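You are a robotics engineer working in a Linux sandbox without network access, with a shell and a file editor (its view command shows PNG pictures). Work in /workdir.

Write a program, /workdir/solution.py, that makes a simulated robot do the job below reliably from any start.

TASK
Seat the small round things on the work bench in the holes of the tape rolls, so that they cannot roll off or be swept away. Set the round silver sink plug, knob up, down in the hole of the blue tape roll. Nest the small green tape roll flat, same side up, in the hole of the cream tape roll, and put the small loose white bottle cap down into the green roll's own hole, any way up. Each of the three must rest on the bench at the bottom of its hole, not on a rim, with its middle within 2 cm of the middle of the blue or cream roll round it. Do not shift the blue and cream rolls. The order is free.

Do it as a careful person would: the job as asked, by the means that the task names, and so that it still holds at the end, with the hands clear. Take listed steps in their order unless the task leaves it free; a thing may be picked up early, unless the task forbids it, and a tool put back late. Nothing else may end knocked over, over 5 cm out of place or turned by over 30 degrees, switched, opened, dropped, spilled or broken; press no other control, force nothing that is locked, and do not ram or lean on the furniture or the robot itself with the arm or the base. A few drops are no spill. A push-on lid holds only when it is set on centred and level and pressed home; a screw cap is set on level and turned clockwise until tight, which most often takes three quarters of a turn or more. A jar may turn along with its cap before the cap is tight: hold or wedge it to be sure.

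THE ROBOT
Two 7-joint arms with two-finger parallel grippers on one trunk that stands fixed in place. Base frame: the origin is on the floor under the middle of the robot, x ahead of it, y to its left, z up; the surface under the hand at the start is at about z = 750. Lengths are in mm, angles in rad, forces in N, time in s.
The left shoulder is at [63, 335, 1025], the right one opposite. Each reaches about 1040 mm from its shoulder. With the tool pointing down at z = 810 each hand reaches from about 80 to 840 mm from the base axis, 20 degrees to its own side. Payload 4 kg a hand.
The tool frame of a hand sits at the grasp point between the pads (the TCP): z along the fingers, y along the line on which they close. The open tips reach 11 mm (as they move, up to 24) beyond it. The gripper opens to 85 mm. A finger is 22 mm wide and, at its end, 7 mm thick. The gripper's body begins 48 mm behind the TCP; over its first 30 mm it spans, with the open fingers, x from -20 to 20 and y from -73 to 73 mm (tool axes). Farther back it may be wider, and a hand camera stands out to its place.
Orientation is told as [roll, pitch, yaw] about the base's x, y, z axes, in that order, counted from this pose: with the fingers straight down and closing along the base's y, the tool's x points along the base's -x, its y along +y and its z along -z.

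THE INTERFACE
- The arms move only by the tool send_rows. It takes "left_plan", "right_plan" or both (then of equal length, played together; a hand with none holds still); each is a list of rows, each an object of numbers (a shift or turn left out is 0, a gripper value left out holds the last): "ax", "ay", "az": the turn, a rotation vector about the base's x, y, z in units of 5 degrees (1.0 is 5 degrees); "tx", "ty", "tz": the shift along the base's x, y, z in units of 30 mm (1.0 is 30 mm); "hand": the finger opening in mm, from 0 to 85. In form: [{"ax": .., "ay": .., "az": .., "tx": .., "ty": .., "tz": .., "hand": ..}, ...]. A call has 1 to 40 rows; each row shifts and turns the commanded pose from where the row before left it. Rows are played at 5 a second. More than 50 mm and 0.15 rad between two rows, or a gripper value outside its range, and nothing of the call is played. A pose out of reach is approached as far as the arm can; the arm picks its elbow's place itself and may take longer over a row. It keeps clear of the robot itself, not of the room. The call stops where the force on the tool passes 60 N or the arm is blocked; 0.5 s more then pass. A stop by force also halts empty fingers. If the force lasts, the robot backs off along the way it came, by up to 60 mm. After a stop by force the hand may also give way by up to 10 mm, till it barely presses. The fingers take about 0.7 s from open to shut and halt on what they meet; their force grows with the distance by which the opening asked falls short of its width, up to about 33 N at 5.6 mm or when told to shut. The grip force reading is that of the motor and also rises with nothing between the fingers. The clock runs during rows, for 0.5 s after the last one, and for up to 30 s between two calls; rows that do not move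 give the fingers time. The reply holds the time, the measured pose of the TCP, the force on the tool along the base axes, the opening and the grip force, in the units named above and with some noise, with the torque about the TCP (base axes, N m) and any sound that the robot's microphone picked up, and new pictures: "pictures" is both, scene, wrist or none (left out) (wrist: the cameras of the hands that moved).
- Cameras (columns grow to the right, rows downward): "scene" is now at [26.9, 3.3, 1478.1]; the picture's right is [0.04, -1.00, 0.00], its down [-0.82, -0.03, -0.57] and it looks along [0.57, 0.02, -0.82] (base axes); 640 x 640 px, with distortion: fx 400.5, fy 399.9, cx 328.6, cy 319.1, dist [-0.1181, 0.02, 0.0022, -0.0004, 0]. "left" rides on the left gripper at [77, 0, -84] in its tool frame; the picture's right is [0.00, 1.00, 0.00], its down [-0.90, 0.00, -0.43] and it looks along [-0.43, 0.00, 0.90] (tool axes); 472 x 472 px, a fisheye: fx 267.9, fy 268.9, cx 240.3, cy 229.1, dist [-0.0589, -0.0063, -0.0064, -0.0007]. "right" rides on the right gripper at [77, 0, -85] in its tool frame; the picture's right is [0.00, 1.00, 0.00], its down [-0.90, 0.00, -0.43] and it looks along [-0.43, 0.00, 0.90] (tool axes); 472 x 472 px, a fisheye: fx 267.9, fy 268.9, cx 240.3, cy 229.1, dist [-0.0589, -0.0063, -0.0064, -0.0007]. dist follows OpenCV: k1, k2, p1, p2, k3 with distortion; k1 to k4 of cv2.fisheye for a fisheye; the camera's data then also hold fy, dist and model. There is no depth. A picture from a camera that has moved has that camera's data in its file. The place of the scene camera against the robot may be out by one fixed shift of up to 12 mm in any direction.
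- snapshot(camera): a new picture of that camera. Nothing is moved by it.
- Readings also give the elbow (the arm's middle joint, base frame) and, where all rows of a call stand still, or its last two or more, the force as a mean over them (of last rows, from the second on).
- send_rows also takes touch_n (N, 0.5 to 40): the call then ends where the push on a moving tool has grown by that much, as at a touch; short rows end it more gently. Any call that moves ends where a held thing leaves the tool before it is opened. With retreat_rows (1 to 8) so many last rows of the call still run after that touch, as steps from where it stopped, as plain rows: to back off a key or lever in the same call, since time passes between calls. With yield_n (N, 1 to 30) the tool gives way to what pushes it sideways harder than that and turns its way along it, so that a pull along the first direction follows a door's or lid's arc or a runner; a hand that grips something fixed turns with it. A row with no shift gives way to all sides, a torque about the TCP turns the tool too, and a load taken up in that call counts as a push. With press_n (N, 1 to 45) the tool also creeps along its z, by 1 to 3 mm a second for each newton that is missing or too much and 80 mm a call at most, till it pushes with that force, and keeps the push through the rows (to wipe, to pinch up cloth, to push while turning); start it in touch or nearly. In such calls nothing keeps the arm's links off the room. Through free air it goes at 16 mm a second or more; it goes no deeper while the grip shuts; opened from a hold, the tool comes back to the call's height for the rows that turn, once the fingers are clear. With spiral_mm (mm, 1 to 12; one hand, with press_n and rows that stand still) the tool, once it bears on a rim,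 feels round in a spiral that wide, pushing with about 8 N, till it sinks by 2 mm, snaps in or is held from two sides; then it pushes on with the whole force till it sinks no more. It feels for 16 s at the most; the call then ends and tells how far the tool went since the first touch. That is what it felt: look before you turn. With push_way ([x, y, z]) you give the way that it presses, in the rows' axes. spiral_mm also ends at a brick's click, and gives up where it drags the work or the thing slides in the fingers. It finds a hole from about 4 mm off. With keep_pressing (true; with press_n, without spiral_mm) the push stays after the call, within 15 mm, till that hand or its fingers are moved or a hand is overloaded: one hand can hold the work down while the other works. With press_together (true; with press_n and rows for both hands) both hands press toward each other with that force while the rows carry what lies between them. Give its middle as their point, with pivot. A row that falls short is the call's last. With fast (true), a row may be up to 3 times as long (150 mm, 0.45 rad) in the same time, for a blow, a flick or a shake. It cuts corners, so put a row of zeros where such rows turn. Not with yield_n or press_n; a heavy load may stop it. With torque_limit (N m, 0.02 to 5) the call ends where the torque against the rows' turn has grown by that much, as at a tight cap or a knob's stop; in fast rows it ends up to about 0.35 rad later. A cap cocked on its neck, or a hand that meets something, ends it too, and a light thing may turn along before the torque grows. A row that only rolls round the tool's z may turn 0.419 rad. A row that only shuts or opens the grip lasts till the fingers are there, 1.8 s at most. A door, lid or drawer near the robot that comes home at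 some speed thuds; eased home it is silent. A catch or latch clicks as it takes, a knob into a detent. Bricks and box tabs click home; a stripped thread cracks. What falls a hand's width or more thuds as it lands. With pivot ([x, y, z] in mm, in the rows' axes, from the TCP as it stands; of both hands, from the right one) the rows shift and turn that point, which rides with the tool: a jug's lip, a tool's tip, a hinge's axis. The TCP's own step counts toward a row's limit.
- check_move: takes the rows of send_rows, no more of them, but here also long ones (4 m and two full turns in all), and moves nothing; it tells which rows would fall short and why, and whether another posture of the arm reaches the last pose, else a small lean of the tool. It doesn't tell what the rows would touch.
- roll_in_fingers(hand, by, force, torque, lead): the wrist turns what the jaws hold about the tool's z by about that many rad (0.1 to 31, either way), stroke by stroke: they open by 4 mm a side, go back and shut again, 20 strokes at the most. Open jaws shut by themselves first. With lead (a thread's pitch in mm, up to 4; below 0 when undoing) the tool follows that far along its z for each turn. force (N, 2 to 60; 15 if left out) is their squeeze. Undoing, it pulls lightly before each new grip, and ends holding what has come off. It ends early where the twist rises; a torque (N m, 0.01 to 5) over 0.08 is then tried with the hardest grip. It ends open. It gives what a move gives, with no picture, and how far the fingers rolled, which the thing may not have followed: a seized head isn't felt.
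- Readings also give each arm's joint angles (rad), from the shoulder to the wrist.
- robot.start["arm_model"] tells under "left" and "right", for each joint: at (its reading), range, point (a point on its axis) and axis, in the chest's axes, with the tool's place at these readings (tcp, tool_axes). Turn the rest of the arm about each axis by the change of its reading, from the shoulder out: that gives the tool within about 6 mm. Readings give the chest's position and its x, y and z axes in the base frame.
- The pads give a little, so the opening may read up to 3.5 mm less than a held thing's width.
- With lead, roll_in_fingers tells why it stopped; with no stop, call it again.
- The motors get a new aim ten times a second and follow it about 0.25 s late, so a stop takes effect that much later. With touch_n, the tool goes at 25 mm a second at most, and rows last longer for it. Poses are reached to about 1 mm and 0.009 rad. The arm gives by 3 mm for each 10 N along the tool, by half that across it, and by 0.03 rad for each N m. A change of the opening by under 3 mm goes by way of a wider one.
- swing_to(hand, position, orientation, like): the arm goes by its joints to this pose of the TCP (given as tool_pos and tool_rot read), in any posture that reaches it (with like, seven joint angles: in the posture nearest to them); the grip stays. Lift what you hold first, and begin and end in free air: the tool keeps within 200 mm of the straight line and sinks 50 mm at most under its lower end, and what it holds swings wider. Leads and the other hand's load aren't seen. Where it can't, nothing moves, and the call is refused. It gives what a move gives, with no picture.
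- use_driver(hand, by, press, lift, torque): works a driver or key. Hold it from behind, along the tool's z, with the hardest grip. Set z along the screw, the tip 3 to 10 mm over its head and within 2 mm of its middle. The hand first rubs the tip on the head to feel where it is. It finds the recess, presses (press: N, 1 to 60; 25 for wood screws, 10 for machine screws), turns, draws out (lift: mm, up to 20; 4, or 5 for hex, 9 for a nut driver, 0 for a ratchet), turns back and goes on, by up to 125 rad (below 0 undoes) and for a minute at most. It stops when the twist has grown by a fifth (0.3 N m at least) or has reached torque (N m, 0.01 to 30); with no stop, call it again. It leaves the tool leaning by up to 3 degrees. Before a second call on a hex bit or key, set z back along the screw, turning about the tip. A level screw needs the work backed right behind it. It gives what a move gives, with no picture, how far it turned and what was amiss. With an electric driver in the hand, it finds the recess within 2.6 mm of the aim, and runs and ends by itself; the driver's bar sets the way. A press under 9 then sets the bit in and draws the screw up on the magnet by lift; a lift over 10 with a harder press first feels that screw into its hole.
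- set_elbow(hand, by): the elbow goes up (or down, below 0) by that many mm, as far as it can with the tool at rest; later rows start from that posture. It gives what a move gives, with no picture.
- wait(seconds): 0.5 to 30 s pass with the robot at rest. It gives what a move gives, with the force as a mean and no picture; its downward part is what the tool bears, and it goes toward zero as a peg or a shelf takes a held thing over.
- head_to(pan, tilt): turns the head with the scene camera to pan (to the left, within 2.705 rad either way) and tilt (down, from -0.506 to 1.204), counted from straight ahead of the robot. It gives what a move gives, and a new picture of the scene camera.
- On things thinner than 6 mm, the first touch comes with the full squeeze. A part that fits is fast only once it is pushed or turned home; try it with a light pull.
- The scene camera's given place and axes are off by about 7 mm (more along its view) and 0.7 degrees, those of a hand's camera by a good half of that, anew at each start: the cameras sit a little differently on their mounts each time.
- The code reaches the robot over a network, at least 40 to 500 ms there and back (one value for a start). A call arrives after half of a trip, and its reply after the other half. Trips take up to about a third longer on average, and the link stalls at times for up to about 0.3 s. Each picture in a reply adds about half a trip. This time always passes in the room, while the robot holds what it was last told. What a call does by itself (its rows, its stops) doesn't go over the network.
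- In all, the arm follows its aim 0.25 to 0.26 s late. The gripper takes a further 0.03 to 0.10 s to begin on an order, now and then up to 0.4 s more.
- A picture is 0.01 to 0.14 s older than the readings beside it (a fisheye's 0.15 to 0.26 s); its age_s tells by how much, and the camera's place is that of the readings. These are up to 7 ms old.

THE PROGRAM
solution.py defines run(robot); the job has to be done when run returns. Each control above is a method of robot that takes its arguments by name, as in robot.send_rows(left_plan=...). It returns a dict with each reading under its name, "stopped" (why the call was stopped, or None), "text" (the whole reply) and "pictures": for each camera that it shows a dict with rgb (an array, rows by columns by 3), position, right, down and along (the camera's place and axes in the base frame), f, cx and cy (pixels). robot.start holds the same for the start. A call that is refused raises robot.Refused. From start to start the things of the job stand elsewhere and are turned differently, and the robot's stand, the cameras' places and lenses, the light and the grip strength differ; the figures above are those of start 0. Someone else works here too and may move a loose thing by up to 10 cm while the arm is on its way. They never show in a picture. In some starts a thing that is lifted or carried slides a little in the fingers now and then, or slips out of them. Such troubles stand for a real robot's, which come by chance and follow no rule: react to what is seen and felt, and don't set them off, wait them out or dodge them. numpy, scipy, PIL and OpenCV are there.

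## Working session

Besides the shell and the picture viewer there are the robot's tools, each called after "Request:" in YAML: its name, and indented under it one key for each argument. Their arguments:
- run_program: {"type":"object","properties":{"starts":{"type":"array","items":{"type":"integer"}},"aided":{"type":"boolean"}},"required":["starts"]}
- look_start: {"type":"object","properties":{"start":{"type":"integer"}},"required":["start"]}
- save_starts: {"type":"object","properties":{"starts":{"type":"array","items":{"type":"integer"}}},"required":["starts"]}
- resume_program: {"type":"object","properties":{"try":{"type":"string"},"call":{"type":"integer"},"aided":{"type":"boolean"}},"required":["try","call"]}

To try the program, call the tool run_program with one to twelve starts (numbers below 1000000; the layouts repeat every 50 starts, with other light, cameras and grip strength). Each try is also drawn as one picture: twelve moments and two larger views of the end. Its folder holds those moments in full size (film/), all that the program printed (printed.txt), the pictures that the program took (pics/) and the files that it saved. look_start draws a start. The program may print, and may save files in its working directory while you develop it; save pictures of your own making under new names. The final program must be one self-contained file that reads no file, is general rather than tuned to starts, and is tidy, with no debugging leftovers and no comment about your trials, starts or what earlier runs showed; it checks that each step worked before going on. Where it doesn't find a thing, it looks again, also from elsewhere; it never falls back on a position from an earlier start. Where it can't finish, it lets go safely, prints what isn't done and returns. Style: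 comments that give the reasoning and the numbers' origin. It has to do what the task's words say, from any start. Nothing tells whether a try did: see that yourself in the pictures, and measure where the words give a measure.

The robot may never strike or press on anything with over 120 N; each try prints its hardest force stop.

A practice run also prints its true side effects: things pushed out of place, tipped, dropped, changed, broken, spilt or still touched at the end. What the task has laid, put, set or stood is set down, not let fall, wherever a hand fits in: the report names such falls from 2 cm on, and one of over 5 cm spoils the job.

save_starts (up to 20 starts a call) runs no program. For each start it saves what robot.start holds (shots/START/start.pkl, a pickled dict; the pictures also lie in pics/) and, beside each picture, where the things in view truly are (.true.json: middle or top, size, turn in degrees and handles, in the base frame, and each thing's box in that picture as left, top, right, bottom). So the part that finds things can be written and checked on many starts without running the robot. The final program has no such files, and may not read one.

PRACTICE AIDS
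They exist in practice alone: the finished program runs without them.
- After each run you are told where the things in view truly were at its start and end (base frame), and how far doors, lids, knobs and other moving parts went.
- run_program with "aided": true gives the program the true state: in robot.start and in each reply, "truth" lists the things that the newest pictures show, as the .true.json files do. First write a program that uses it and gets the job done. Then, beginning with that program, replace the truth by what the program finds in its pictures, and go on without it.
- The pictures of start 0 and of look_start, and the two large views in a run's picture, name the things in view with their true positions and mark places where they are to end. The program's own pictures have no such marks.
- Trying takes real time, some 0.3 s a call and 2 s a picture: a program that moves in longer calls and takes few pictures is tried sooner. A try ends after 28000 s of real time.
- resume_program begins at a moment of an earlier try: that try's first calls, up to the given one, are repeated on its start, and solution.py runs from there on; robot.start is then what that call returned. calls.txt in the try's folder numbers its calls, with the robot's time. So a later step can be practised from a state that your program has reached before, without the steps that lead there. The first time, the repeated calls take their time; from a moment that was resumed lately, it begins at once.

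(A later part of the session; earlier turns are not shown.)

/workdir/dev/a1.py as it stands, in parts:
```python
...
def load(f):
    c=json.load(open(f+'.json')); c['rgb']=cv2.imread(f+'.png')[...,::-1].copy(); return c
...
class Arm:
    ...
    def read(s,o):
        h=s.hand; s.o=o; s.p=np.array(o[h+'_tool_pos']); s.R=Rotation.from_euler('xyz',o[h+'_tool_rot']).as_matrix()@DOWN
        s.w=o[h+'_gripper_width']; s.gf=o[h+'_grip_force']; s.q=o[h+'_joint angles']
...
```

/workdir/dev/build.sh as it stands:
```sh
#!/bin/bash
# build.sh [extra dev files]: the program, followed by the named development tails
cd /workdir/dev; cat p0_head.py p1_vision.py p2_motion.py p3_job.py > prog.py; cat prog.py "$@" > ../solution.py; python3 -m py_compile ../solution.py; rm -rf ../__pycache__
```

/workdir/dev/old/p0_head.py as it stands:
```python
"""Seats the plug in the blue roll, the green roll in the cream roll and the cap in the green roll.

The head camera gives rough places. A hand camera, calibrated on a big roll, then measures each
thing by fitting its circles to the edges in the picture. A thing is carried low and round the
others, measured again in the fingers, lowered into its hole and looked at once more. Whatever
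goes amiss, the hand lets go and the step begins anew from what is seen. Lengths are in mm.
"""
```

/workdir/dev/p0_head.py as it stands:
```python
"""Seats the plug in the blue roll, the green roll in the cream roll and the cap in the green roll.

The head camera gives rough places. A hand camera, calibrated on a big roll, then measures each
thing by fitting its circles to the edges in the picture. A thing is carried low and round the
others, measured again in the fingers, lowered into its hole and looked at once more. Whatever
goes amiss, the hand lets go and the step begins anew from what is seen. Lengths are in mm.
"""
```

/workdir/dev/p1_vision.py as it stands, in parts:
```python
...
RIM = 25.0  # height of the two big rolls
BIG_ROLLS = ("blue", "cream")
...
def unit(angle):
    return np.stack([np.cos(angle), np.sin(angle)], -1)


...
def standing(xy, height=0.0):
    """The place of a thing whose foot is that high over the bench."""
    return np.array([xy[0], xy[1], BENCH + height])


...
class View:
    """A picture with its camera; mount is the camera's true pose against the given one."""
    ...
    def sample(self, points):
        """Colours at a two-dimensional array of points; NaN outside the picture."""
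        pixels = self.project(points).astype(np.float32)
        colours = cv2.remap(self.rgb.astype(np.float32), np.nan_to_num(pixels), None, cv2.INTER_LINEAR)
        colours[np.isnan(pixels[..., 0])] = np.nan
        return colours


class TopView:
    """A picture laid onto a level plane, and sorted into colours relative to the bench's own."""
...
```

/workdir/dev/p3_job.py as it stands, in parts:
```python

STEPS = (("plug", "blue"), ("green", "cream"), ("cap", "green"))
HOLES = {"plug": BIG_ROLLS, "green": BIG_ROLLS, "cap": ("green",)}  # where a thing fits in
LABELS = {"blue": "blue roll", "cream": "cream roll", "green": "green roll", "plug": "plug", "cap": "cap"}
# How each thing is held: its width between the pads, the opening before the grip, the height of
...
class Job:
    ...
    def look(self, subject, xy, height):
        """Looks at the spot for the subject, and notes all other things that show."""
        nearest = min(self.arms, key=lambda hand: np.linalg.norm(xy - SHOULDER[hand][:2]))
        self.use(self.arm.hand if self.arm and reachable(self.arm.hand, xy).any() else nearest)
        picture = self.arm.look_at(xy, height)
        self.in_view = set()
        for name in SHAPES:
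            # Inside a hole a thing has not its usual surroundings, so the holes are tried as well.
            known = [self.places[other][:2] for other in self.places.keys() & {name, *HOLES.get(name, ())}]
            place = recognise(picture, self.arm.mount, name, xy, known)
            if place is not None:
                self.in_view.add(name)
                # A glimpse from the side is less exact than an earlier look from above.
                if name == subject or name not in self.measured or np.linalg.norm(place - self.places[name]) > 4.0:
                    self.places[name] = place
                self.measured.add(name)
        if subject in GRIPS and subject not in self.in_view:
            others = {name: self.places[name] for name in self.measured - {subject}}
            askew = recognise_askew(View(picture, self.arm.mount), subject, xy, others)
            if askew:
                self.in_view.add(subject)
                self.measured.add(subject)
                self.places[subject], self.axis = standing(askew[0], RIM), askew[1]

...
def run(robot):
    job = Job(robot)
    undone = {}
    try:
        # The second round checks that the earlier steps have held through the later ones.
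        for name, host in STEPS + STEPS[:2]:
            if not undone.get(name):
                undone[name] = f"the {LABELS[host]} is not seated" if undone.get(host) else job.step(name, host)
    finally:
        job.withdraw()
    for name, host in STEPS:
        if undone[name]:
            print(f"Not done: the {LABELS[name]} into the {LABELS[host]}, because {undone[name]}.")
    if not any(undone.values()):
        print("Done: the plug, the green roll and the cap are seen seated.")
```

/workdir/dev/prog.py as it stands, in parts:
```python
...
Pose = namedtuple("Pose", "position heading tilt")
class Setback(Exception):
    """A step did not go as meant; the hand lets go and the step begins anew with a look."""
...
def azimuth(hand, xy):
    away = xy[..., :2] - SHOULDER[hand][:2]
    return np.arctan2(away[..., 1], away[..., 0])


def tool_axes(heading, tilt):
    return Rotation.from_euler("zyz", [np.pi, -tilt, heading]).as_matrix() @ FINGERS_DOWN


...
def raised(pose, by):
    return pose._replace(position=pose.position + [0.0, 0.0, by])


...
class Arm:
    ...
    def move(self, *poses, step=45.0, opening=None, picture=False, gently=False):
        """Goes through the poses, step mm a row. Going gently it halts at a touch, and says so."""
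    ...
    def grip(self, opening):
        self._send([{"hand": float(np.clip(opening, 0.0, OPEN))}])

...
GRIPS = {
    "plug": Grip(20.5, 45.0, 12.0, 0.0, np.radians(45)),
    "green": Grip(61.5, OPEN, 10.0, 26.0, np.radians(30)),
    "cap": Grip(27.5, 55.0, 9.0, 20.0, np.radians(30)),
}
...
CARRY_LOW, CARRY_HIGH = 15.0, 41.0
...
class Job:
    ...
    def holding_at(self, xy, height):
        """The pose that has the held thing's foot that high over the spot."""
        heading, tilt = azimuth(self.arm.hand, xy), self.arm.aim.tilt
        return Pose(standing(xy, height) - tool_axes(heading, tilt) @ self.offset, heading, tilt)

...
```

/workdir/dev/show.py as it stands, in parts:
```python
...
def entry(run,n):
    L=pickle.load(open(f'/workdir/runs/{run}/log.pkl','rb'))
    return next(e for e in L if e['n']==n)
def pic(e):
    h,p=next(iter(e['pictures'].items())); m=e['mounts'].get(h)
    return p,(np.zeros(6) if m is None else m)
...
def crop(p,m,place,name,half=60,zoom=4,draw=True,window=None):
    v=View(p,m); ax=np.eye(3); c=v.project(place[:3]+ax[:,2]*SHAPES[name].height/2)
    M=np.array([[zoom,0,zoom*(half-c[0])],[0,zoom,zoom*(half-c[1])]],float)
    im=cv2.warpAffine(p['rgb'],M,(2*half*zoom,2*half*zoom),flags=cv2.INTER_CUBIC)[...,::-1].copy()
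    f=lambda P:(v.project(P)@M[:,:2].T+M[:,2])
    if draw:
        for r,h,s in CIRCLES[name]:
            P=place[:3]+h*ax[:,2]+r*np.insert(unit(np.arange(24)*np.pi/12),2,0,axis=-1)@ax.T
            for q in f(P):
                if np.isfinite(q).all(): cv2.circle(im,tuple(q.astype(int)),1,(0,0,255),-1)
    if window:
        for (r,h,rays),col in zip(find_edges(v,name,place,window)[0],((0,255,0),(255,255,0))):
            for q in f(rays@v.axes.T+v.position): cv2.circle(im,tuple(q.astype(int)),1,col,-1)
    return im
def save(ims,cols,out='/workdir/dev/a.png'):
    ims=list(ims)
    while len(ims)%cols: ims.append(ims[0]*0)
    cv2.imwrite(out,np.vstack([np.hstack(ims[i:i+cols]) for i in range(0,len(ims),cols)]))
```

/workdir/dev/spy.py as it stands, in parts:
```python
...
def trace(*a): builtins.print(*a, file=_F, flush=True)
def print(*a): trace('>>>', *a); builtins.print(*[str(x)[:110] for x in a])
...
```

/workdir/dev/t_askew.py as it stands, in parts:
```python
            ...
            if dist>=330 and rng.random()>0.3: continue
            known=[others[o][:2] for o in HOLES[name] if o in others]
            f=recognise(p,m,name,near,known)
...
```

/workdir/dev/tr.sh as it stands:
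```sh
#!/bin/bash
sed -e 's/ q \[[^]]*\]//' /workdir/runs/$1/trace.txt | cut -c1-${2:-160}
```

```bash
cd /workdir/dev; cat > inject.py <<'E'

# ---- fault injection (development only): each thing is let fall once beside the middle of its hole
import zlib
def setup(robot):
    rng = np.random.default_rng(zlib.crc32(robot.start['pictures']['scene']['rgb'].tobytes()) + SEED)
    todo = {n: list(rng.choice(DROPS[n], COUNT.get(n, 1))) for n in DROPS}
    seat = Job.seat
    def faulty(self, host, origin, refuge):
        name = self.held
        if not todo.get(name): return seat(self, host, origin, refuge)
        d = todo[name].pop(); w = refuge - self.places[host][:2]; way = unit(np.arctan2(w[1], w[0]) + rng.uniform(-.5, .5))
        TAG.append('INJECT'); trace('INJECT', name, d, way); builtins.print('inject', name, d)
        try:
            if d > 100:   # laid on its side
                xy = self.places[host][:2] + d * way
                self.arm.move(self.holding_at(xy, CARRY_HIGH), step=25.0)
                h, t = azimuth(self.arm.hand, xy) + rng.uniform(-.6, .6), self.arm.aim.tilt - np.radians(66)
                self.arm.move(Pose(standing(xy, 22.0) - tool_axes(h, t) @ self.offset, h, t), step=10.0)
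                self.arm.grip(GRIPS[name].width + 8); self.arm.move(raised(self.arm.aim, 50.0))
                self.arm.move(self.arm.aim._replace(tilt=0.3), opening=10.0, picture=True)
            else:
                self.arm.move(self.holding_at(self.places[host][:2] + d * way, CARRY_HIGH), step=25.0)
                self.arm.grip(GRIPS[name].width + 8); self.arm.grip(GRIPS[name].width - 8)
                self.arm.move(self.holding_at(self.places[host][:2], CARRY_HIGH), step=25.0, picture=True)
        finally: TAG.pop()
        raise Setback('injected slip')
    Job.seat = faulty
E
cat > cfg.py <<'E'
SEED = 1; COUNT = {}
DROPS = {'plug': [16, 28, 46, 58, 70], 'green': [16, 24, 46, 58, 70], 'cap': [15, 30, 46, 60, 130, 130]}
E
./build.sh spy.py inject.py cfg.py
cat > st.sh <<'E'
#!/bin/bash
# the story of each run: injections, truth at rest, askew sightings, nudges and messages
for d in /workdir/runs/$1; do echo -n "== ${d##*/}: "; awk '/INJECT/{on=1} on' $d/trace.txt | python3 -c "
import sys,re
o=[]
for l in sys.stdin:
    if m:=re.match(r'INJECT (\w+) (\d+)',l): o.append('\n  INJ %s %s:'%m.groups())
    elif m:=re.search(r'truth (\w+) \(\((.*?), (.*?), (.*?)\), (\d+)',l):
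        z=float(m[4]); o.append('(%s z%.0f %sdeg)'%(m[1][0],z-750,m[5])) if z<795 else None
    elif 'NOT FLAT' in l: o.append('askew')
    elif m:=re.match(r' *(\d+) .* nudge',l):
        if not o or not o[-1].startswith('NUDGE'): o.append('NUDGE#'+m[1])
    elif 'head_to' in l: o.append('HEAD')
    elif l.startswith('>>>') and 'injected' not in l: o.append('['+re.sub('stopped in row.*?: ','',l[4:].strip())[:48]+']')
print(' '.join(o))"; done
E
chmod +x st.sh
```

```text
(no output)
```

Request:
run_program:
  starts: [1,4,6,9,13,14]
  aided: true

```text
start 1: the program ran to its end; ended at 257 s after 105 calls; force stops 0; side effects: none; picture: runs/012_start1/film.png
truly, at the start (base frame, mm): plug middle [824.0, 317.0, 763.0], turned 129.0 degrees; work bench top [1027.0, 67.0, 750.0], turned -135.0 degrees; insulating tape middle [747.0, 118.0, 759.0], turned 155.0 degrees; yellow oil bottle cap middle [750.0, 14.0, 759.0], turned -135.0 degrees; masking tape middle [431.0, -67.0, 762.0], turned -135.0 degrees; masking tape middle [575.0, -29.0, 762.0], turned -135.0 degrees; grey buffing cloth middle [717.0, -368.0, 759.0]; yellow glue pack middle [805.0, -441.0, 881.0], turned -133.0 degrees; yellow polishing cloth middle [836.0, -223.0, 754.0]; orange applicator sponge middle [863.0, -144.0, 762.0]
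truly, at the end (base frame, mm): plug middle [433.0, -67.0, 763.0], turned 85.0 degrees; work bench top [1027.0, 67.0, 750.0], turned -135.0 degrees; insulating tape middle [581.0, -33.0, 759.0], turned 137.0 degrees; yellow oil bottle cap middle [582.0, -36.0, 759.0], turned -106.0 degrees; matt black helmet middle [349.0, -670.0, 764.0], turned -45.0 degrees; white glaze bottle cap middle [816.0, -523.0, 883.0], turned -135.0 degrees; yellow glue pack middle [805.0, -441.0, 881.0], turned -133.0 degrees; yellow oil bottle middle [789.0, -496.0, 821.0], turned -135.0 degrees; matt black helmet visor middle [278.0, -740.0, 734.0], turned to -0.0 degrees (shut 0.0, open 75.0); grey buffing cloth middle [717.0, -368.0, 759.0]
truly, parts that move: matt black helmet visor turns from 0 (shut) to 75 (open) degrees: -0 at the start, -0 to -0 on the way, -0 at the end; black and yellow helmet visor turns from 0 (shut) to 75 (open) degrees: -0 at the start, -0 to -0 on the way, -0 at the end; grey helmet visor turns from 0 (shut) to 75 (open) degrees: -0 at the start, -0 to -0 on the way, -0 at the end; white helmet visor turns from 0 (shut) to 75 (open) degrees: -0 at the start, -0 to -0 on the way, -0 at the end
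inject plug 28
plug: injected slip; looking again
inject green 70
green roll: injected slip; looking again
inject cap 130
cap: the arm fell short of its aim; looking again
Done: the plug, the green roll and the cap are seen seated.

start 4: the program ran to its end; ended at 590 s after 223 calls; force stops 0; side effects: none; picture: runs/012_start4/film.png
truly, at the start (base frame, mm): plug middle [793.0, 207.0, 763.0], turned -153.0 degrees; work bench top [992.0, 32.0, 750.0], turned -135.0 degrees; insulating tape middle [885.0, 262.0, 759.0], turned 152.0 degrees; yellow oil bottle cap middle [714.0, -21.0, 759.0], turned -135.0 degrees; masking tape middle [573.0, -147.0, 762.0], turned -135.0 degrees; masking tape middle [444.0, 33.0, 762.0], turned -135.0 degrees
truly, at the end (base frame, mm): plug middle [574.0, -147.0, 763.0], turned 165.0 degrees; work bench top [992.0, 32.0, 750.0], turned -135.0 degrees; insulating tape middle [443.0, 32.0, 759.0], turned 96.0 degrees; yellow oil bottle cap middle [486.0, 12.0, 784.0], turned -144.0 degrees; matt black helmet middle [313.0, -705.0, 764.0], turned -45.0 degrees; yellow glue pack middle [770.0, -476.0, 881.0], turned -133.0 degrees; white glaze bottle cap middle [780.0, -558.0, 883.0], turned -135.0 degrees; yellow oil bottle middle [754.0, -531.0, 821.0], turned -135.0 degrees; grey buffing cloth middle [682.0, -404.0, 759.0]; brown compound tub lid middle [803.0, -502.0, 860.0], turned -135.0 degrees; white glaze bottle middle [781.0, -557.0, 821.0], turned -135.0 degrees
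truly, parts that move: grey helmet visor turns from 0 (shut) to 75 (open) degrees: -0 at the start, -0 to -0 on the way, -0 at the end; white helmet visor turns from 0 (shut) to 75 (open) degrees: -0 at the start, -0 to -0 on the way, -0 at the end; black and yellow helmet visor turns from 0 (shut) to 75 (open) degrees: -0 at the start, -0 to -0 on the way, -0 at the end
inject plug 28
plug: injected slip; looking again
inject green 58
green roll: injected slip; looking again
green roll: stopped in row 10 (left hand): the held thing left the tool; the commanded pose is now the measure
inject cap 46
cap: injected slip; looking again
cap: it is not at rest; looking again
cap: it is not at rest; looking again
Not done: the cap into the green roll, because it was not seen to be seated.

start 6: the program ran to its end; ended at 418 s after 155 calls; force stops 0; side effects: insulating tape was let fall 4 cm into its place; yellow oil bottle cap was let fall 2 cm into its place; picture: runs/012_start6/film.png
truly, at the start (base frame, mm): plug middle [842.0, 1.0, 763.0], turned 45.0 degrees; work bench top [1063.0, -39.0, 750.0], turned -135.0 degrees; insulating tape middle [684.0, 142.0, 759.0], turned -22.0 degrees; yellow oil bottle cap middle [785.0, -92.0, 759.0], turned -135.0 degrees; masking tape middle [681.0, -300.0, 762.0], turned -135.0 degrees; masking tape middle [486.0, -66.0, 762.0], turned -135.0 degrees; grey buffing cloth middle [752.0, -474.0, 759.0]; yellow glue pack middle [840.0, -547.0, 881.0], turned -133.0 degrees; yellow polishing cloth middle [871.0, -329.0, 754.0]; yellow oil bottle middle [824.0, -602.0, 821.0], turned -135.0 degrees; brown compound tub lid middle [874.0, -573.0, 860.0], turned -135.0 degrees; orange applicator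 sponge middle [898.0, -250.0, 762.0]
truly, at the end (base frame, mm): plug middle [645.0, -221.0, 763.0], turned 29.0 degrees; work bench top [1063.0, -39.0, 750.0], turned -135.0 degrees; insulating tape middle [489.0, -65.0, 759.0], turned -32.0 degrees; yellow oil bottle cap middle [504.0, -68.0, 778.0], turned -122.0 degrees; matt black helmet middle [384.0, -776.0, 764.0], turned -45.0 degrees; yellow glue pack middle [840.0, -547.0, 881.0], turned -133.0 degrees; grey buffing cloth middle [752.0, -474.0, 759.0]; masking tape middle [682.0, -302.0, 762.0], turned -135.0 degrees
truly, parts that move: white helmet visor turns from 0 (shut) to 75 (open) degrees: -0 at the start, -0 to -0 on the way, -0 at the end; grey helmet visor turns from 0 (shut) to 75 (open) degrees: -0 at the start, -0 to -0 on the way, -0 at the end; black and yellow helmet visor turns from 0 (shut) to 75 (open) degrees: -0 at the start, -0 to -0 on the way, -0 at the end; matt black helmet visor turns from 0 (shut) to 75 (open) degrees: -0 at the start, -0 to -0 on the way, -0 at the end
inject plug 70
plug: injected slip; looking again
inject green 58
green roll: injected slip; looking again
green roll: stopped in row 10 (right hand): the held thing left the tool; the commanded pose is now the measur
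inject cap 15
cap: injected slip; looking again
cap: it is not at rest; looking again
Not done: the plug into the blue roll, because the plug is not to be seen.
Not done: the cap into the green roll, because the cap is not to be seen.

start 9: the program ran to its end; ended at 454 s after 178 calls; force stops 0; side effects: yellow oil bottle cap was let fall 3 cm into its place; picture: runs/012_start9/film.png
truly, at the start (base frame, mm): plug middle [734.0, 149.0, 763.0], turned 98.0 degrees; work bench top [992.0, 32.0, 750.0], turned -135.0 degrees; insulating tape middle [600.0, 172.0, 759.0], turned 8.0 degrees; yellow oil bottle cap middle [714.0, -21.0, 759.0], turned -135.0 degrees; masking tape middle [417.0, -76.0, 762.0], turned -135.0 degrees; masking tape middle [508.0, 74.0, 762.0], turned -135.0 degrees; orange applicator sponge middle [827.0, -179.0, 762.0]; yellow polishing cloth middle [801.0, -259.0, 754.0]; grey buffing cloth middle [682.0, -404.0, 759.0]; paper cup middle [875.0, -135.0, 778.0], turned -135.0 degrees; yellow glue pack middle [770.0, -476.0, 881.0], turned -133.0 degrees
truly, at the end (base frame, mm): plug middle [415.0, -76.0, 763.0], turned 34.0 degrees; work bench top [992.0, 32.0, 750.0], turned -135.0 degrees; insulating tape middle [505.0, 76.0, 759.0], turned -5.0 degrees; yellow oil bottle cap middle [553.0, 27.0, 764.0], turned -138.0 degrees; matt black helmet middle [313.0, -705.0, 764.0], turned -45.0 degrees; yellow glue pack middle [770.0, -476.0, 881.0], turned -133.0 degrees; white glaze bottle cap middle [780.0, -558.0, 883.0], turned -135.0 degrees; yellow oil bottle middle [754.0, -531.0, 821.0], turned -135.0 degrees; grey buffing cloth middle [682.0, -404.0, 759.0]; brown compound tub lid middle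 [803.0, -502.0, 860.0], turned -135.0 degrees; white glaze bottle middle [781.0, -557.0, 821.0], turned -135.0 degrees; paper towel middle [843.0, -513.0, 865.0]
truly, parts that move: grey helmet visor turns from 0 (shut) to 75 (open) degrees: -0 at the start, -0 to -0 on the way, -0 at the end; black and yellow helmet visor turns from 0 (shut) to 75 (open) degrees: -0 at the start, -0 to -0 on the way, -0 at the end; white helmet visor turns from 0 (shut) to 75 (open) degrees: -0 at the start, -0 to -0 on the way, -0 at the end
inject plug 58
plug: injected slip; looking again
inject green 58
green roll: injected slip; looking again
inject cap 60
cap: injected slip; looking again
cap: it is not at rest; looking again
cap: it is not at rest; looking again
cap: it is not at rest; looking again
cap: it is not at rest; looking again
cap: it is not at rest; looking again
cap: it is not at rest; looking again
cap: it is not at rest; looking again
cap: the fingers met something on their way down; looking again
cap: it is not at rest; looking again
cap: it is not at rest; looking again
cap: it is not at rest; looking again
cap: it is not at rest; looking again
cap: it is not at rest; looking again
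Not done: the cap into the green roll, because it is not at rest.

start 13: the program ran to its end; ended at 322 s after 122 calls; force stops 0; side effects: yellow oil bottle cap was let fall 2 cm into its place; picture: runs/012_start13/film.png
truly, at the start (base frame, mm): plug middle [866.0, -39.0, 763.0], turned -93.0 degrees; work bench top [1063.0, -39.0, 750.0], turned -135.0 degrees; insulating tape middle [836.0, 206.0, 759.0], turned -66.0 degrees; yellow oil bottle cap middle [785.0, -92.0, 759.0], turned -135.0 degrees; masking tape middle [551.0, -117.0, 762.0], turned -135.0 degrees; masking tape middle [771.0, 70.0, 762.0], turned -135.0 degrees; grey buffing cloth middle [752.0, -474.0, 759.0]
truly, at the end (base frame, mm): plug middle [549.0, -117.0, 763.0], turned -74.0 degrees; work bench top [1063.0, -39.0, 750.0], turned -135.0 degrees; insulating tape middle [773.0, 68.0, 759.0], turned -69.0 degrees; yellow oil bottle cap middle [777.0, 52.0, 778.0], turned -121.0 degrees; matt black helmet middle [384.0, -776.0, 764.0], turned -45.0 degrees; yellow glue pack middle [840.0, -547.0, 881.0], turned -133.0 degrees; grey buffing cloth middle [752.0, -474.0, 759.0]
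truly, parts that move: white helmet visor turns from 0 (shut) to 75 (open) degrees: -0 at the start, -0 to -0 on the way, -0 at the end; grey helmet visor turns from 0 (shut) to 75 (open) degrees: -0 at the start, -0 to -0 on the way, -0 at the end; black and yellow helmet visor turns from 0 (shut) to 75 (open) degrees: -0 at the start, -0 to -0 on the way, -0 at the end; matt black helmet visor turns from 0 (shut) to 75 (open) degrees: -0 at the start, -0 to -0 on the way, -0 at the end
inject plug 28
plug: injected slip; looking again
inject green 46
green roll: injected slip; looking again
inject cap 15
cap: injected slip; looking again
Not done: the cap into the green roll, because the cap is not to be seen.

start 14: the program ran to its end; ended at 249 s after 118 calls; force stops 0; side effects: none; picture: runs/012_start14/film.png
truly, at the start (base frame, mm): plug middle [779.0, -40.0, 763.0], turned 108.0 degrees; work bench top [1027.0, -74.0, 750.0], turned -135.0 degrees; insulating tape middle [837.0, 205.0, 759.0], turned 12.0 degrees; yellow oil bottle cap middle [750.0, -127.0, 759.0], turned -135.0 degrees; masking tape middle [533.0, -155.0, 762.0], turned -135.0 degrees; masking tape middle [623.0, 14.0, 762.0], turned -135.0 degrees; grey buffing cloth middle [717.0, -510.0, 759.0]
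truly, at the end (base frame, mm): plug middle [530.0, -155.0, 763.0], turned 100.0 degrees; work bench top [1027.0, -74.0, 750.0], turned -135.0 degrees; insulating tape middle [623.0, 14.0, 759.0], turned -13.0 degrees; yellow oil bottle cap middle [621.0, 17.0, 759.0], turned -139.0 degrees; yellow glue pack middle [805.0, -582.0, 881.0], turned -133.0 degrees; grey buffing cloth middle [717.0, -510.0, 759.0]; matt black helmet middle [349.0, -811.0, 764.0], turned -45.0 degrees; white glaze bottle cap middle [816.0, -664.0, 883.0], turned -135.0 degrees; yellow oil bottle middle [789.0, -637.0, 821.0], turned -135.0 degrees
truly, parts that move: white helmet visor turns from 0 (shut) to 75 (open) degrees: -0 at the start, -0 to -0 on the way, -0 at the end; grey helmet visor turns from 0 (shut) to 75 (open) degrees: -0 at the start, -0 to -0 on the way, -0 at the end
inject plug 70
plug: injected slip; looking again
inject green 58
green roll: injected slip; looking again
inject cap 130
cap: the arm fell short of its aim; looking again
Done: the plug, the green roll and the cap are seen seated.
```

```bash
cd /workdir/dev; ./st.sh '012_*'
```

```text
== 012_start1: 
  INJ plug 28: (p z38 0deg) askew askew askew NUDGE#26 (p z13 0deg) (g z25 0deg) 
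  INJ green 70: (g z23 29deg) askew askew askew NUDGE#51 (g z9 0deg) (g z24 0deg) (g z9 0deg) (c z24 0deg) 
  INJ cap 130: [cap: the arm fell short of its aim; looking agai] (c z9 0deg) (c z24 0deg) (c z9 0deg) [Done: the plug, the green roll and the cap are s]
== 012_start13: 
  INJ plug 28: (p z38 0deg) askew askew askew NUDGE#25 (p z29 32deg) askew askew NUDGE#32 (p z13 0deg) askew (g z24 0deg) 
  INJ green 46: (g z34 0deg) askew askew askew NUDGE#63 (g z9 0deg) (c z23 1deg) 
  INJ cap 15: (c z28 0deg) askew askew askew NUDGE#89 askew askew NUDGE#98 (p z13 0deg) askew HEAD HEAD HEAD [Not done: the cap into the green roll, because t]
== 012_start14: 
  INJ plug 70: (p z30 36deg) askew askew askew NUDGE#27 (p z13 0deg) (p z29 0deg) (p z13 0deg) (g z23 0deg) 
  INJ green 58: (g z24 32deg) askew askew askew NUDGE#66 (g z9 0deg) (g z24 0deg) (g z9 0deg) (c z21 0deg) 
  INJ cap 130: [cap: the arm fell short of its aim; looking agai] (c z9 0deg) (c z24 0deg) (g z9 0deg) (c z9 0deg) [Done: the plug, the green roll and the cap are s]
== 012_start4: 
  INJ plug 28: (p z38 0deg) (p z38 0deg) askew askew askew NUDGE#27 (p z30 33deg) askew askew NUDGE#36 (p z13 0deg) (g z25 0deg) 
  INJ green 58: (g z25 33deg) askew askew askew NUDGE#60 (g z9 0deg) (g z25 0deg) (g z9 0deg) [green roll: the held thing left the tool; the co] (c z24 0deg) 
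  INJ cap 46: (c z34 0deg) askew askew askew askew askew [cap: it is not at rest; looking again] askew askew askew askew [cap: it is not at rest; looking again] askew askew askew askew NUDGE#111 askew askew askew askew NUDGE#122 askew askew askew askew NUDGE#133 askew askew askew askew NUDGE#143 askew askew askew askew NUDGE#154 askew askew askew askew NUDGE#165 askew askew askew askew NUDGE#175 askew askew askew askew NUDGE#185 askew askew askew askew NUDGE#196 askew askew askew askew NUDGE#206 askew askew askew askew NUDGE#216 [Not done: the cap into the green roll, because i]
== 012_start6: 
  INJ plug 70: (p z30 33deg) askew askew askew NUDGE#36 (p z25 22deg) HEAD HEAD HEAD (g z24 0deg) 
  INJ green 58: (g z25 33deg) askew askew askew NUDGE#78 (g z9 0deg) (g z23 0deg) (g z9 0deg) [green roll: the held thing left the tool; the co] (c z24 0deg) 
  INJ cap 15: (c z28 0deg) askew HEAD askew askew askew [cap: it is not at rest; looking again] askew askew NUDGE#120 (p z25 22deg) askew askew NUDGE#129 (p z13 0deg) askew askew HEAD HEAD HEAD askew askew [Not done: the plug into the blue roll, because t] [Not done: the cap into the green roll, because t]
== 012_start9: 
  INJ plug 58: (p z34 48deg) askew askew askew NUDGE#28 (p z13 0deg) (p z30 0deg) (p z13 0deg) (g z24 0deg) 
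  INJ green 58: (g z25 33deg) askew askew askew NUDGE#66 (g z9 0deg) (g z24 0deg) (g z9 0deg) (c z26 0deg) 
  INJ cap 60: (c z14 90deg) askew askew askew askew [cap: it is not at rest; looking again] askew askew askew askew [cap: it is not at rest; looking again] askew askew askew askew [cap: it is not at rest; looking again] askew askew askew askew [cap: it is not at rest; looking again] askew askew askew askew [cap: it is not at rest; looking again] askew askew askew askew [cap: it is not at rest; looking again] askew askew askew askew [cap: it is not at rest; looking again] askew askew askew askew NUDGE#147 [cap: the fingers met something on their way down] askew askew askew askew [cap: it is not at rest; looking again] askew askew askew askew [cap: it is not at rest; looking again] askew askew askew askew [cap: it is not at rest; looking again] askew askew askew askew [cap: it is not at rest; looking again] askew askew askew askew [cap: it is not at rest; looking again] [Not done: the cap into the green roll, because i]
```

```bash
cd /workdir/dev; for a in "13 84 100" "4 99 112" "9 99 104" "6 33 42"; do set -- $a; echo == $1; ./tr.sh 012_start$1 | awk -v a=$2 -v b=$3 '$1+0==a{on=1} $1+0==b+1{on=0} on' | sed -E 's/ +/ /g; s/(cream|blue) \[[^]]*\]//g; s/ w [0-9.]+ [0-9.]+//; s/^ ([0-9]+) [0-9.]+ /#\1/' | grep -v plan | cut -c1-100 | tr '\n' '|'; echo; done
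cat > v4.py <<'E'
from show import *
ims=[]
for a in sys.argv[1:]:
    run,n,name=a.split(':'); L=pickle.load(open(f'/workdir/runs/{run}/log.pkl','rb')); e=next(e for e in L if e['n']>=int(n) and e['tag']=='look')
    p,m=pic(e); v=View(p,m); c=np.array(e['true'][name][0][:2]); near=p['position'][:2]
    top=TopView(v,near-250,near+250,RIM,1.0)
    im=np.nan_to_num(v.sample(np.insert(top.xy,2,775,axis=-1))).astype(np.uint8)[...,::-1].copy()
    i,j=(c-top.low).astype(int); sl=np.s_[i-95:i+95,j-95:j+95]
    im=cv2.resize(im[sl],None,fx=2,fy=2,interpolation=cv2.INTER_CUBIC)
    for key,col in (('pale',(0,255,0)),('white',(0,0,255))):
        cs=cv2.findContours(cv2.resize(top.share[key][sl].astype(np.float32),None,fx=2,fy=2).__gt__(0.5).astype(np.uint8),cv2.RETR_LIST,cv2.CHAIN_APPROX_NONE)[0]
        cv2.drawContours(im,cs,-1,col,1)
    im=im[::-1,::-1].copy(); cv2.putText(im,f"{run[9:]}#{e['n']}",(5,20),0,.7,(0,255,255),2); ims.append(im)
save(ims,4)
E
python3 v4.py 012_start13:86:cap 012_start13:88:cap 012_start13:96:cap 012_start4:100:cap 012_start4:102:cap 012_start9:101:cap 012_start6:110:cap 012_start6:41:plug
```

```text
== 13
#84l look n4 [734. 82. 825.4] | look green 60.0 plug [223.1 186. 0.5]  green [-0.2 0.3 0.5]|#85l look n4 [734. 80.8 825.1] | look cap 60.0 plug [223.1 186. 0.5]  green [-0.2 0.3 0.5]|#86l look n6 [731.7 79.6 925.3] | look cap 160.0 cap(NOT FLAT) [-219.9 -145.1 6. ]  green [-0.2 0.3 0.5]|#87l look n10 [524.7 -63.4 823.9] | look cap 60.0 cap(NOT FLAT) [-233.7 -158.7 6. ] |#88l look n4 [512.2 -76.2 824. ] | look cap 60.0 cap(NOT FLAT) [-233.8 -159.5 6. ] |#89l nudge n5 [ 558.9 -141.1 833.2] |#90l nudge n7 [ 558.2 -141.9 800.7] |#91l nudge n1 [ 559.6 -140.7 801.3] |#92l nudge n1 [ 558.5 -141. 801.4] |#93l nudge n21 [524.4 -68.2 801.6] |#94l clear_hand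 n3 [524. -68. 833.5] |#95l look n10 [729.7 82.9 827.3] | look green 60.0 plug [223.1 186. 0.5]  green [-0.3 0.1 0.5]|#96l look n10 [509.8 -81.8 825.4] | look cap 60.0 cap(NOT FLAT) [-233. -158.9 6. ] |#97l look n4 [510.6 -80.7 826.5] | look cap 60.0 cap(NOT FLAT) [-232.6 -159.3 6. ] |#98l nudge n6 [ 552.3 -144.6 835.4] |#99l nudge n7 [ 553.7 -143.3 802.3] |100 239.6 l nudge n1 [ 553.7 -143.6 801.6] |
== 4
#99r calibrate n11 [411.2 -3.8 805.6] |100 249.6 r calibrate n11 [460.9 -13.1 827.5] | fit cream sup 0.87 moved [-4.7 3.5 0. ] err [-0.6 -0.5] | mount [-4.3 -1.5 6.9] [-3.4 -3.4 2.4]|101 252.7 r look n11 [412.6 2.2 826.5] | look green 60.0 plug [-132.2 178.3 0.5]  green [-0.6 0.3 0.5] |102 255.2 r look n5 [341.4 -1.3 825.5] | look cap 60.0 plug [-126.1 177.7 0.5] green [-0.6 0.3 0.5] cap(NOT FLAT) [19.3 -6.8 0. ] |103 258.1 r look n6 [469.9 -21.3 826.1] | look cap 60.0  green [-0.6 0.3 0.5] cap(NOT FLAT) [ 86.5 -156.3 0. ]  plug [-137.4 181.2 0.5]|104 261.4 r look n7 [ 531.7 -158.4 829.4] | look cap 60.0  cap(NOT FLAT) [-19. 19.4 0. ] plug [-0.9 -0.3 0.5]|105 264.7 r look n8 [433.1 1.9 826.9] | look cap 60.0  green [-0.6 0.3 0.5] cap(NOT FLAT) [ 66.1 -146.1 0. ]  plug [-134.1 178.7 0.5]|>>> cap: it is not at rest; looking again|106 267.6 r look n4 [411.2 1.5 825.7] | look green 60.0 plug [-134.1 178.7 0.5]  green [-0.9 0.6 0.5] |107 270.9 r look n8 [ 512.4 -151.7 824.8] | look cap 60.0  green [-0.9 0.6 0.5] cap(NOT FLAT) [-17.9 18.8 0. ]  plug [-1.2 -0.3 0.5]|108 274.4 r look n7 [434.7 0.5 826.7] | look cap 60.0  green [-0.9 0.6 0.5] cap(NOT FLAT) [ 62.9 -148. 0. ]  plug [-134.2 178.6 0.5]|109 277.6 r look n7 [ 509. -155.1 825.2] | look cap 60.0  green [-0.9 0.6 0.5] cap(NOT FLAT) [-18.1 19.4 0. ]  plug [-1.3 -0.2 0.5]|110 281.4 r look n7 [435.8 1.9 827. ] | look cap 60.0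  green [-0.9 0.6 0.5] cap(NOT FLAT) [ 62.9 -148.2 0. ]  plug [-134. 178.4 0.5]|111 284.5 r nudge n5 [ 576.9 -153.2 838. ] |112 286.7 r nudge n7 [ 576.2 -154.2 804.8] |
== 9
#99r INJECT n3 [544.1 32.7 826.3] |100 208.1 r INJECT n1 [544.2 31.9 826.1] |101 209.0 r INJECT n1 [544.2 31.9 826.2] |102 210.8 r INJECT n6 [503. 72.7 826.1] | truth cap ((553.0, 27.0, 764.0), 90)|>>> cap: injected slip; looking again|103 211.8 r clear_hand n1 [503. 72.7 826. ] |104 213.1 r look n4 [473.1 47.1 824.4] | look green 60.0 green [0.6 0.1 0.5] plug [ 90.7 152. 0.5] |
== 6
#33l look n4 [ 651.6 -270.2 822.4] | look plug 60.0  plug(NOT FLAT) [ 3. -9.3 8.5] cap [-6.1 0.8 0. ]|#34l look n5 [ 625.5 -215.6 822.3] | look plug 60.0  plug(NOT FLAT) [ 4.7 -8.4 8.5] cap [-6.1 0.8 0. ]|#35l look n4 [ 627.1 -214.4 822.6] | look plug 60.0  plug(NOT FLAT) [ 4.6 -8.4 8.5]|#36l nudge n4 [ 677.6 -292.5 834.9] |#37l nudge n7 [ 676. -292.5 800.6] |#38l nudge n1 [ 678. -292.6 804.2] |#39l nudge n1 [ 677.8 -291.4 802.6] |#40l nudge n11 [ 659.5 -251. 802.5] |#41l clear_hand n3 [ 659. -252.6 834.7] |#42l n33 [ 175.6 748.9 1079.3] |Traceback (most recent call last):
  File "/workdir/dev/v4.py", line 14, in <module>
    save(ims,4)
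    ~~~~^^^^^^^
  File "/workdir/dev/show.py", line 28, in save
    cv2.imwrite(out,np.vstack([np.hstack(ims[i:i+cols]) for i in range(0,len(ims),cols)]))
                               ~~~~~~~~~^^^^^^^^^^^^^^^
    return _nx.concatenate(arrs, 1, dtype=dtype, casting=casting)
           ~~~~~~~~~~~~~~~^^^^^^^^^^^^^^^^^^^^^^^^^^^^^^^^^^^^^^^
ValueError: all the input array dimensions except for the concatenation axis must match exactly, but along dimension 0, the array at index 0 has size 380 and the array at index 1 has size 214
```

View /workdir/dev/a.png

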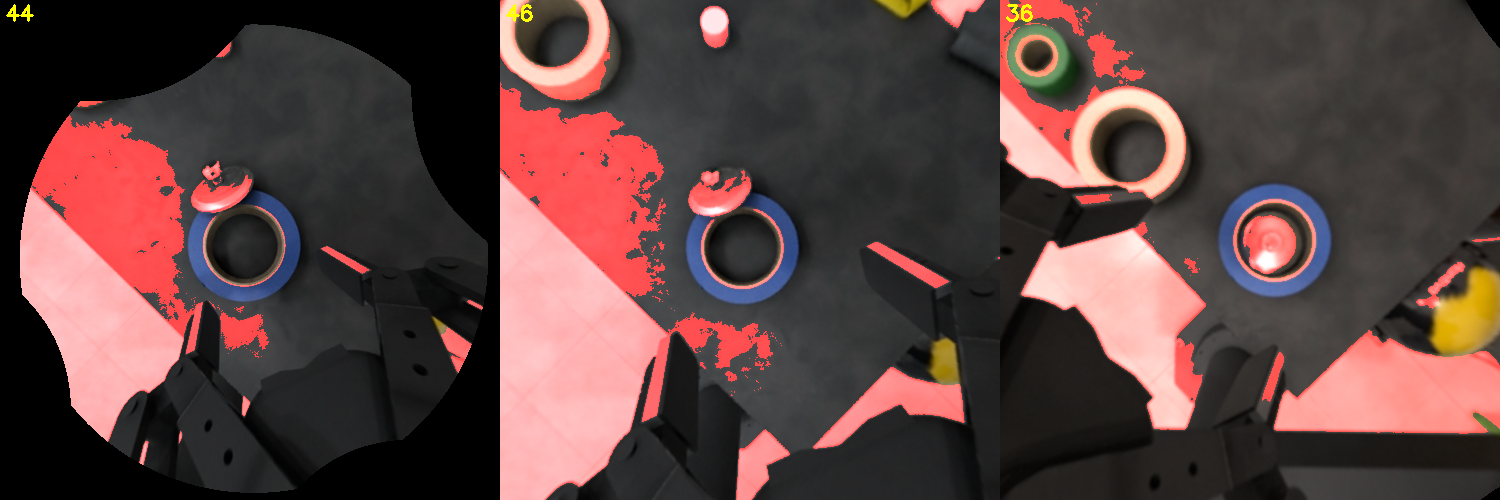

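```bash
cd /workdir/dev; python3 - <<'E'
p='p3_job.py'; s=open(p).read()
s=s.replace('''STEPS = (("plug", "blue"), ("green", "cream"), ("cap", "green"))
HOLES = {"plug": BIG_ROLLS, "green": BIG_ROLLS, "cap": ("green",)}  # where a thing fits in
''','''HOSTS = {"plug": "blue", "green": "cream", "cap": "green"}  # each thing's roll, in the order of work
''')
s=s.replace('''            # Inside a hole a thing has not its usual surroundings, so the holes are tried as well.
            known = [self.places[other][:2] for other in self.places.keys() & {name, *HOLES.get(name, ())}]
''','''            # In its hole a thing lacks the surroundings that it is told by, so the hole is tried too.
            known = [self.places[other][:2] for other in (name, HOSTS.get(name)) if other in self.places]
''')
s=s.replace('''        for name, host in STEPS + STEPS[:2]:
''','''        for name, host in [*HOSTS.items(), *HOSTS.items()][:-1]:
''').replace('for name, host in STEPS:','for name, host in HOSTS.items():')
open(p,'w').write(s)
E
sed -i 's/for o in HOLES\[name\] if/for o in (HOSTS[name],) if/' t_askew.py; ./build.sh spy.py inject.py cfg.py
sed -i 's/^    i,j=(c-top.low).*/    i,j=np.clip((c-top.low).astype(int),95,400); sl=np.s_[i-95:i+95,j-95:j+95]/' v4.py
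python3 v4.py 012_start13:85:cap 012_start13:86:cap 012_start4:101:cap 012_start4:103:cap 012_start9:105:cap 012_start9:106:cap 012_start6:110:cap 012_start6:43:plug
```

```text
(no output)
```

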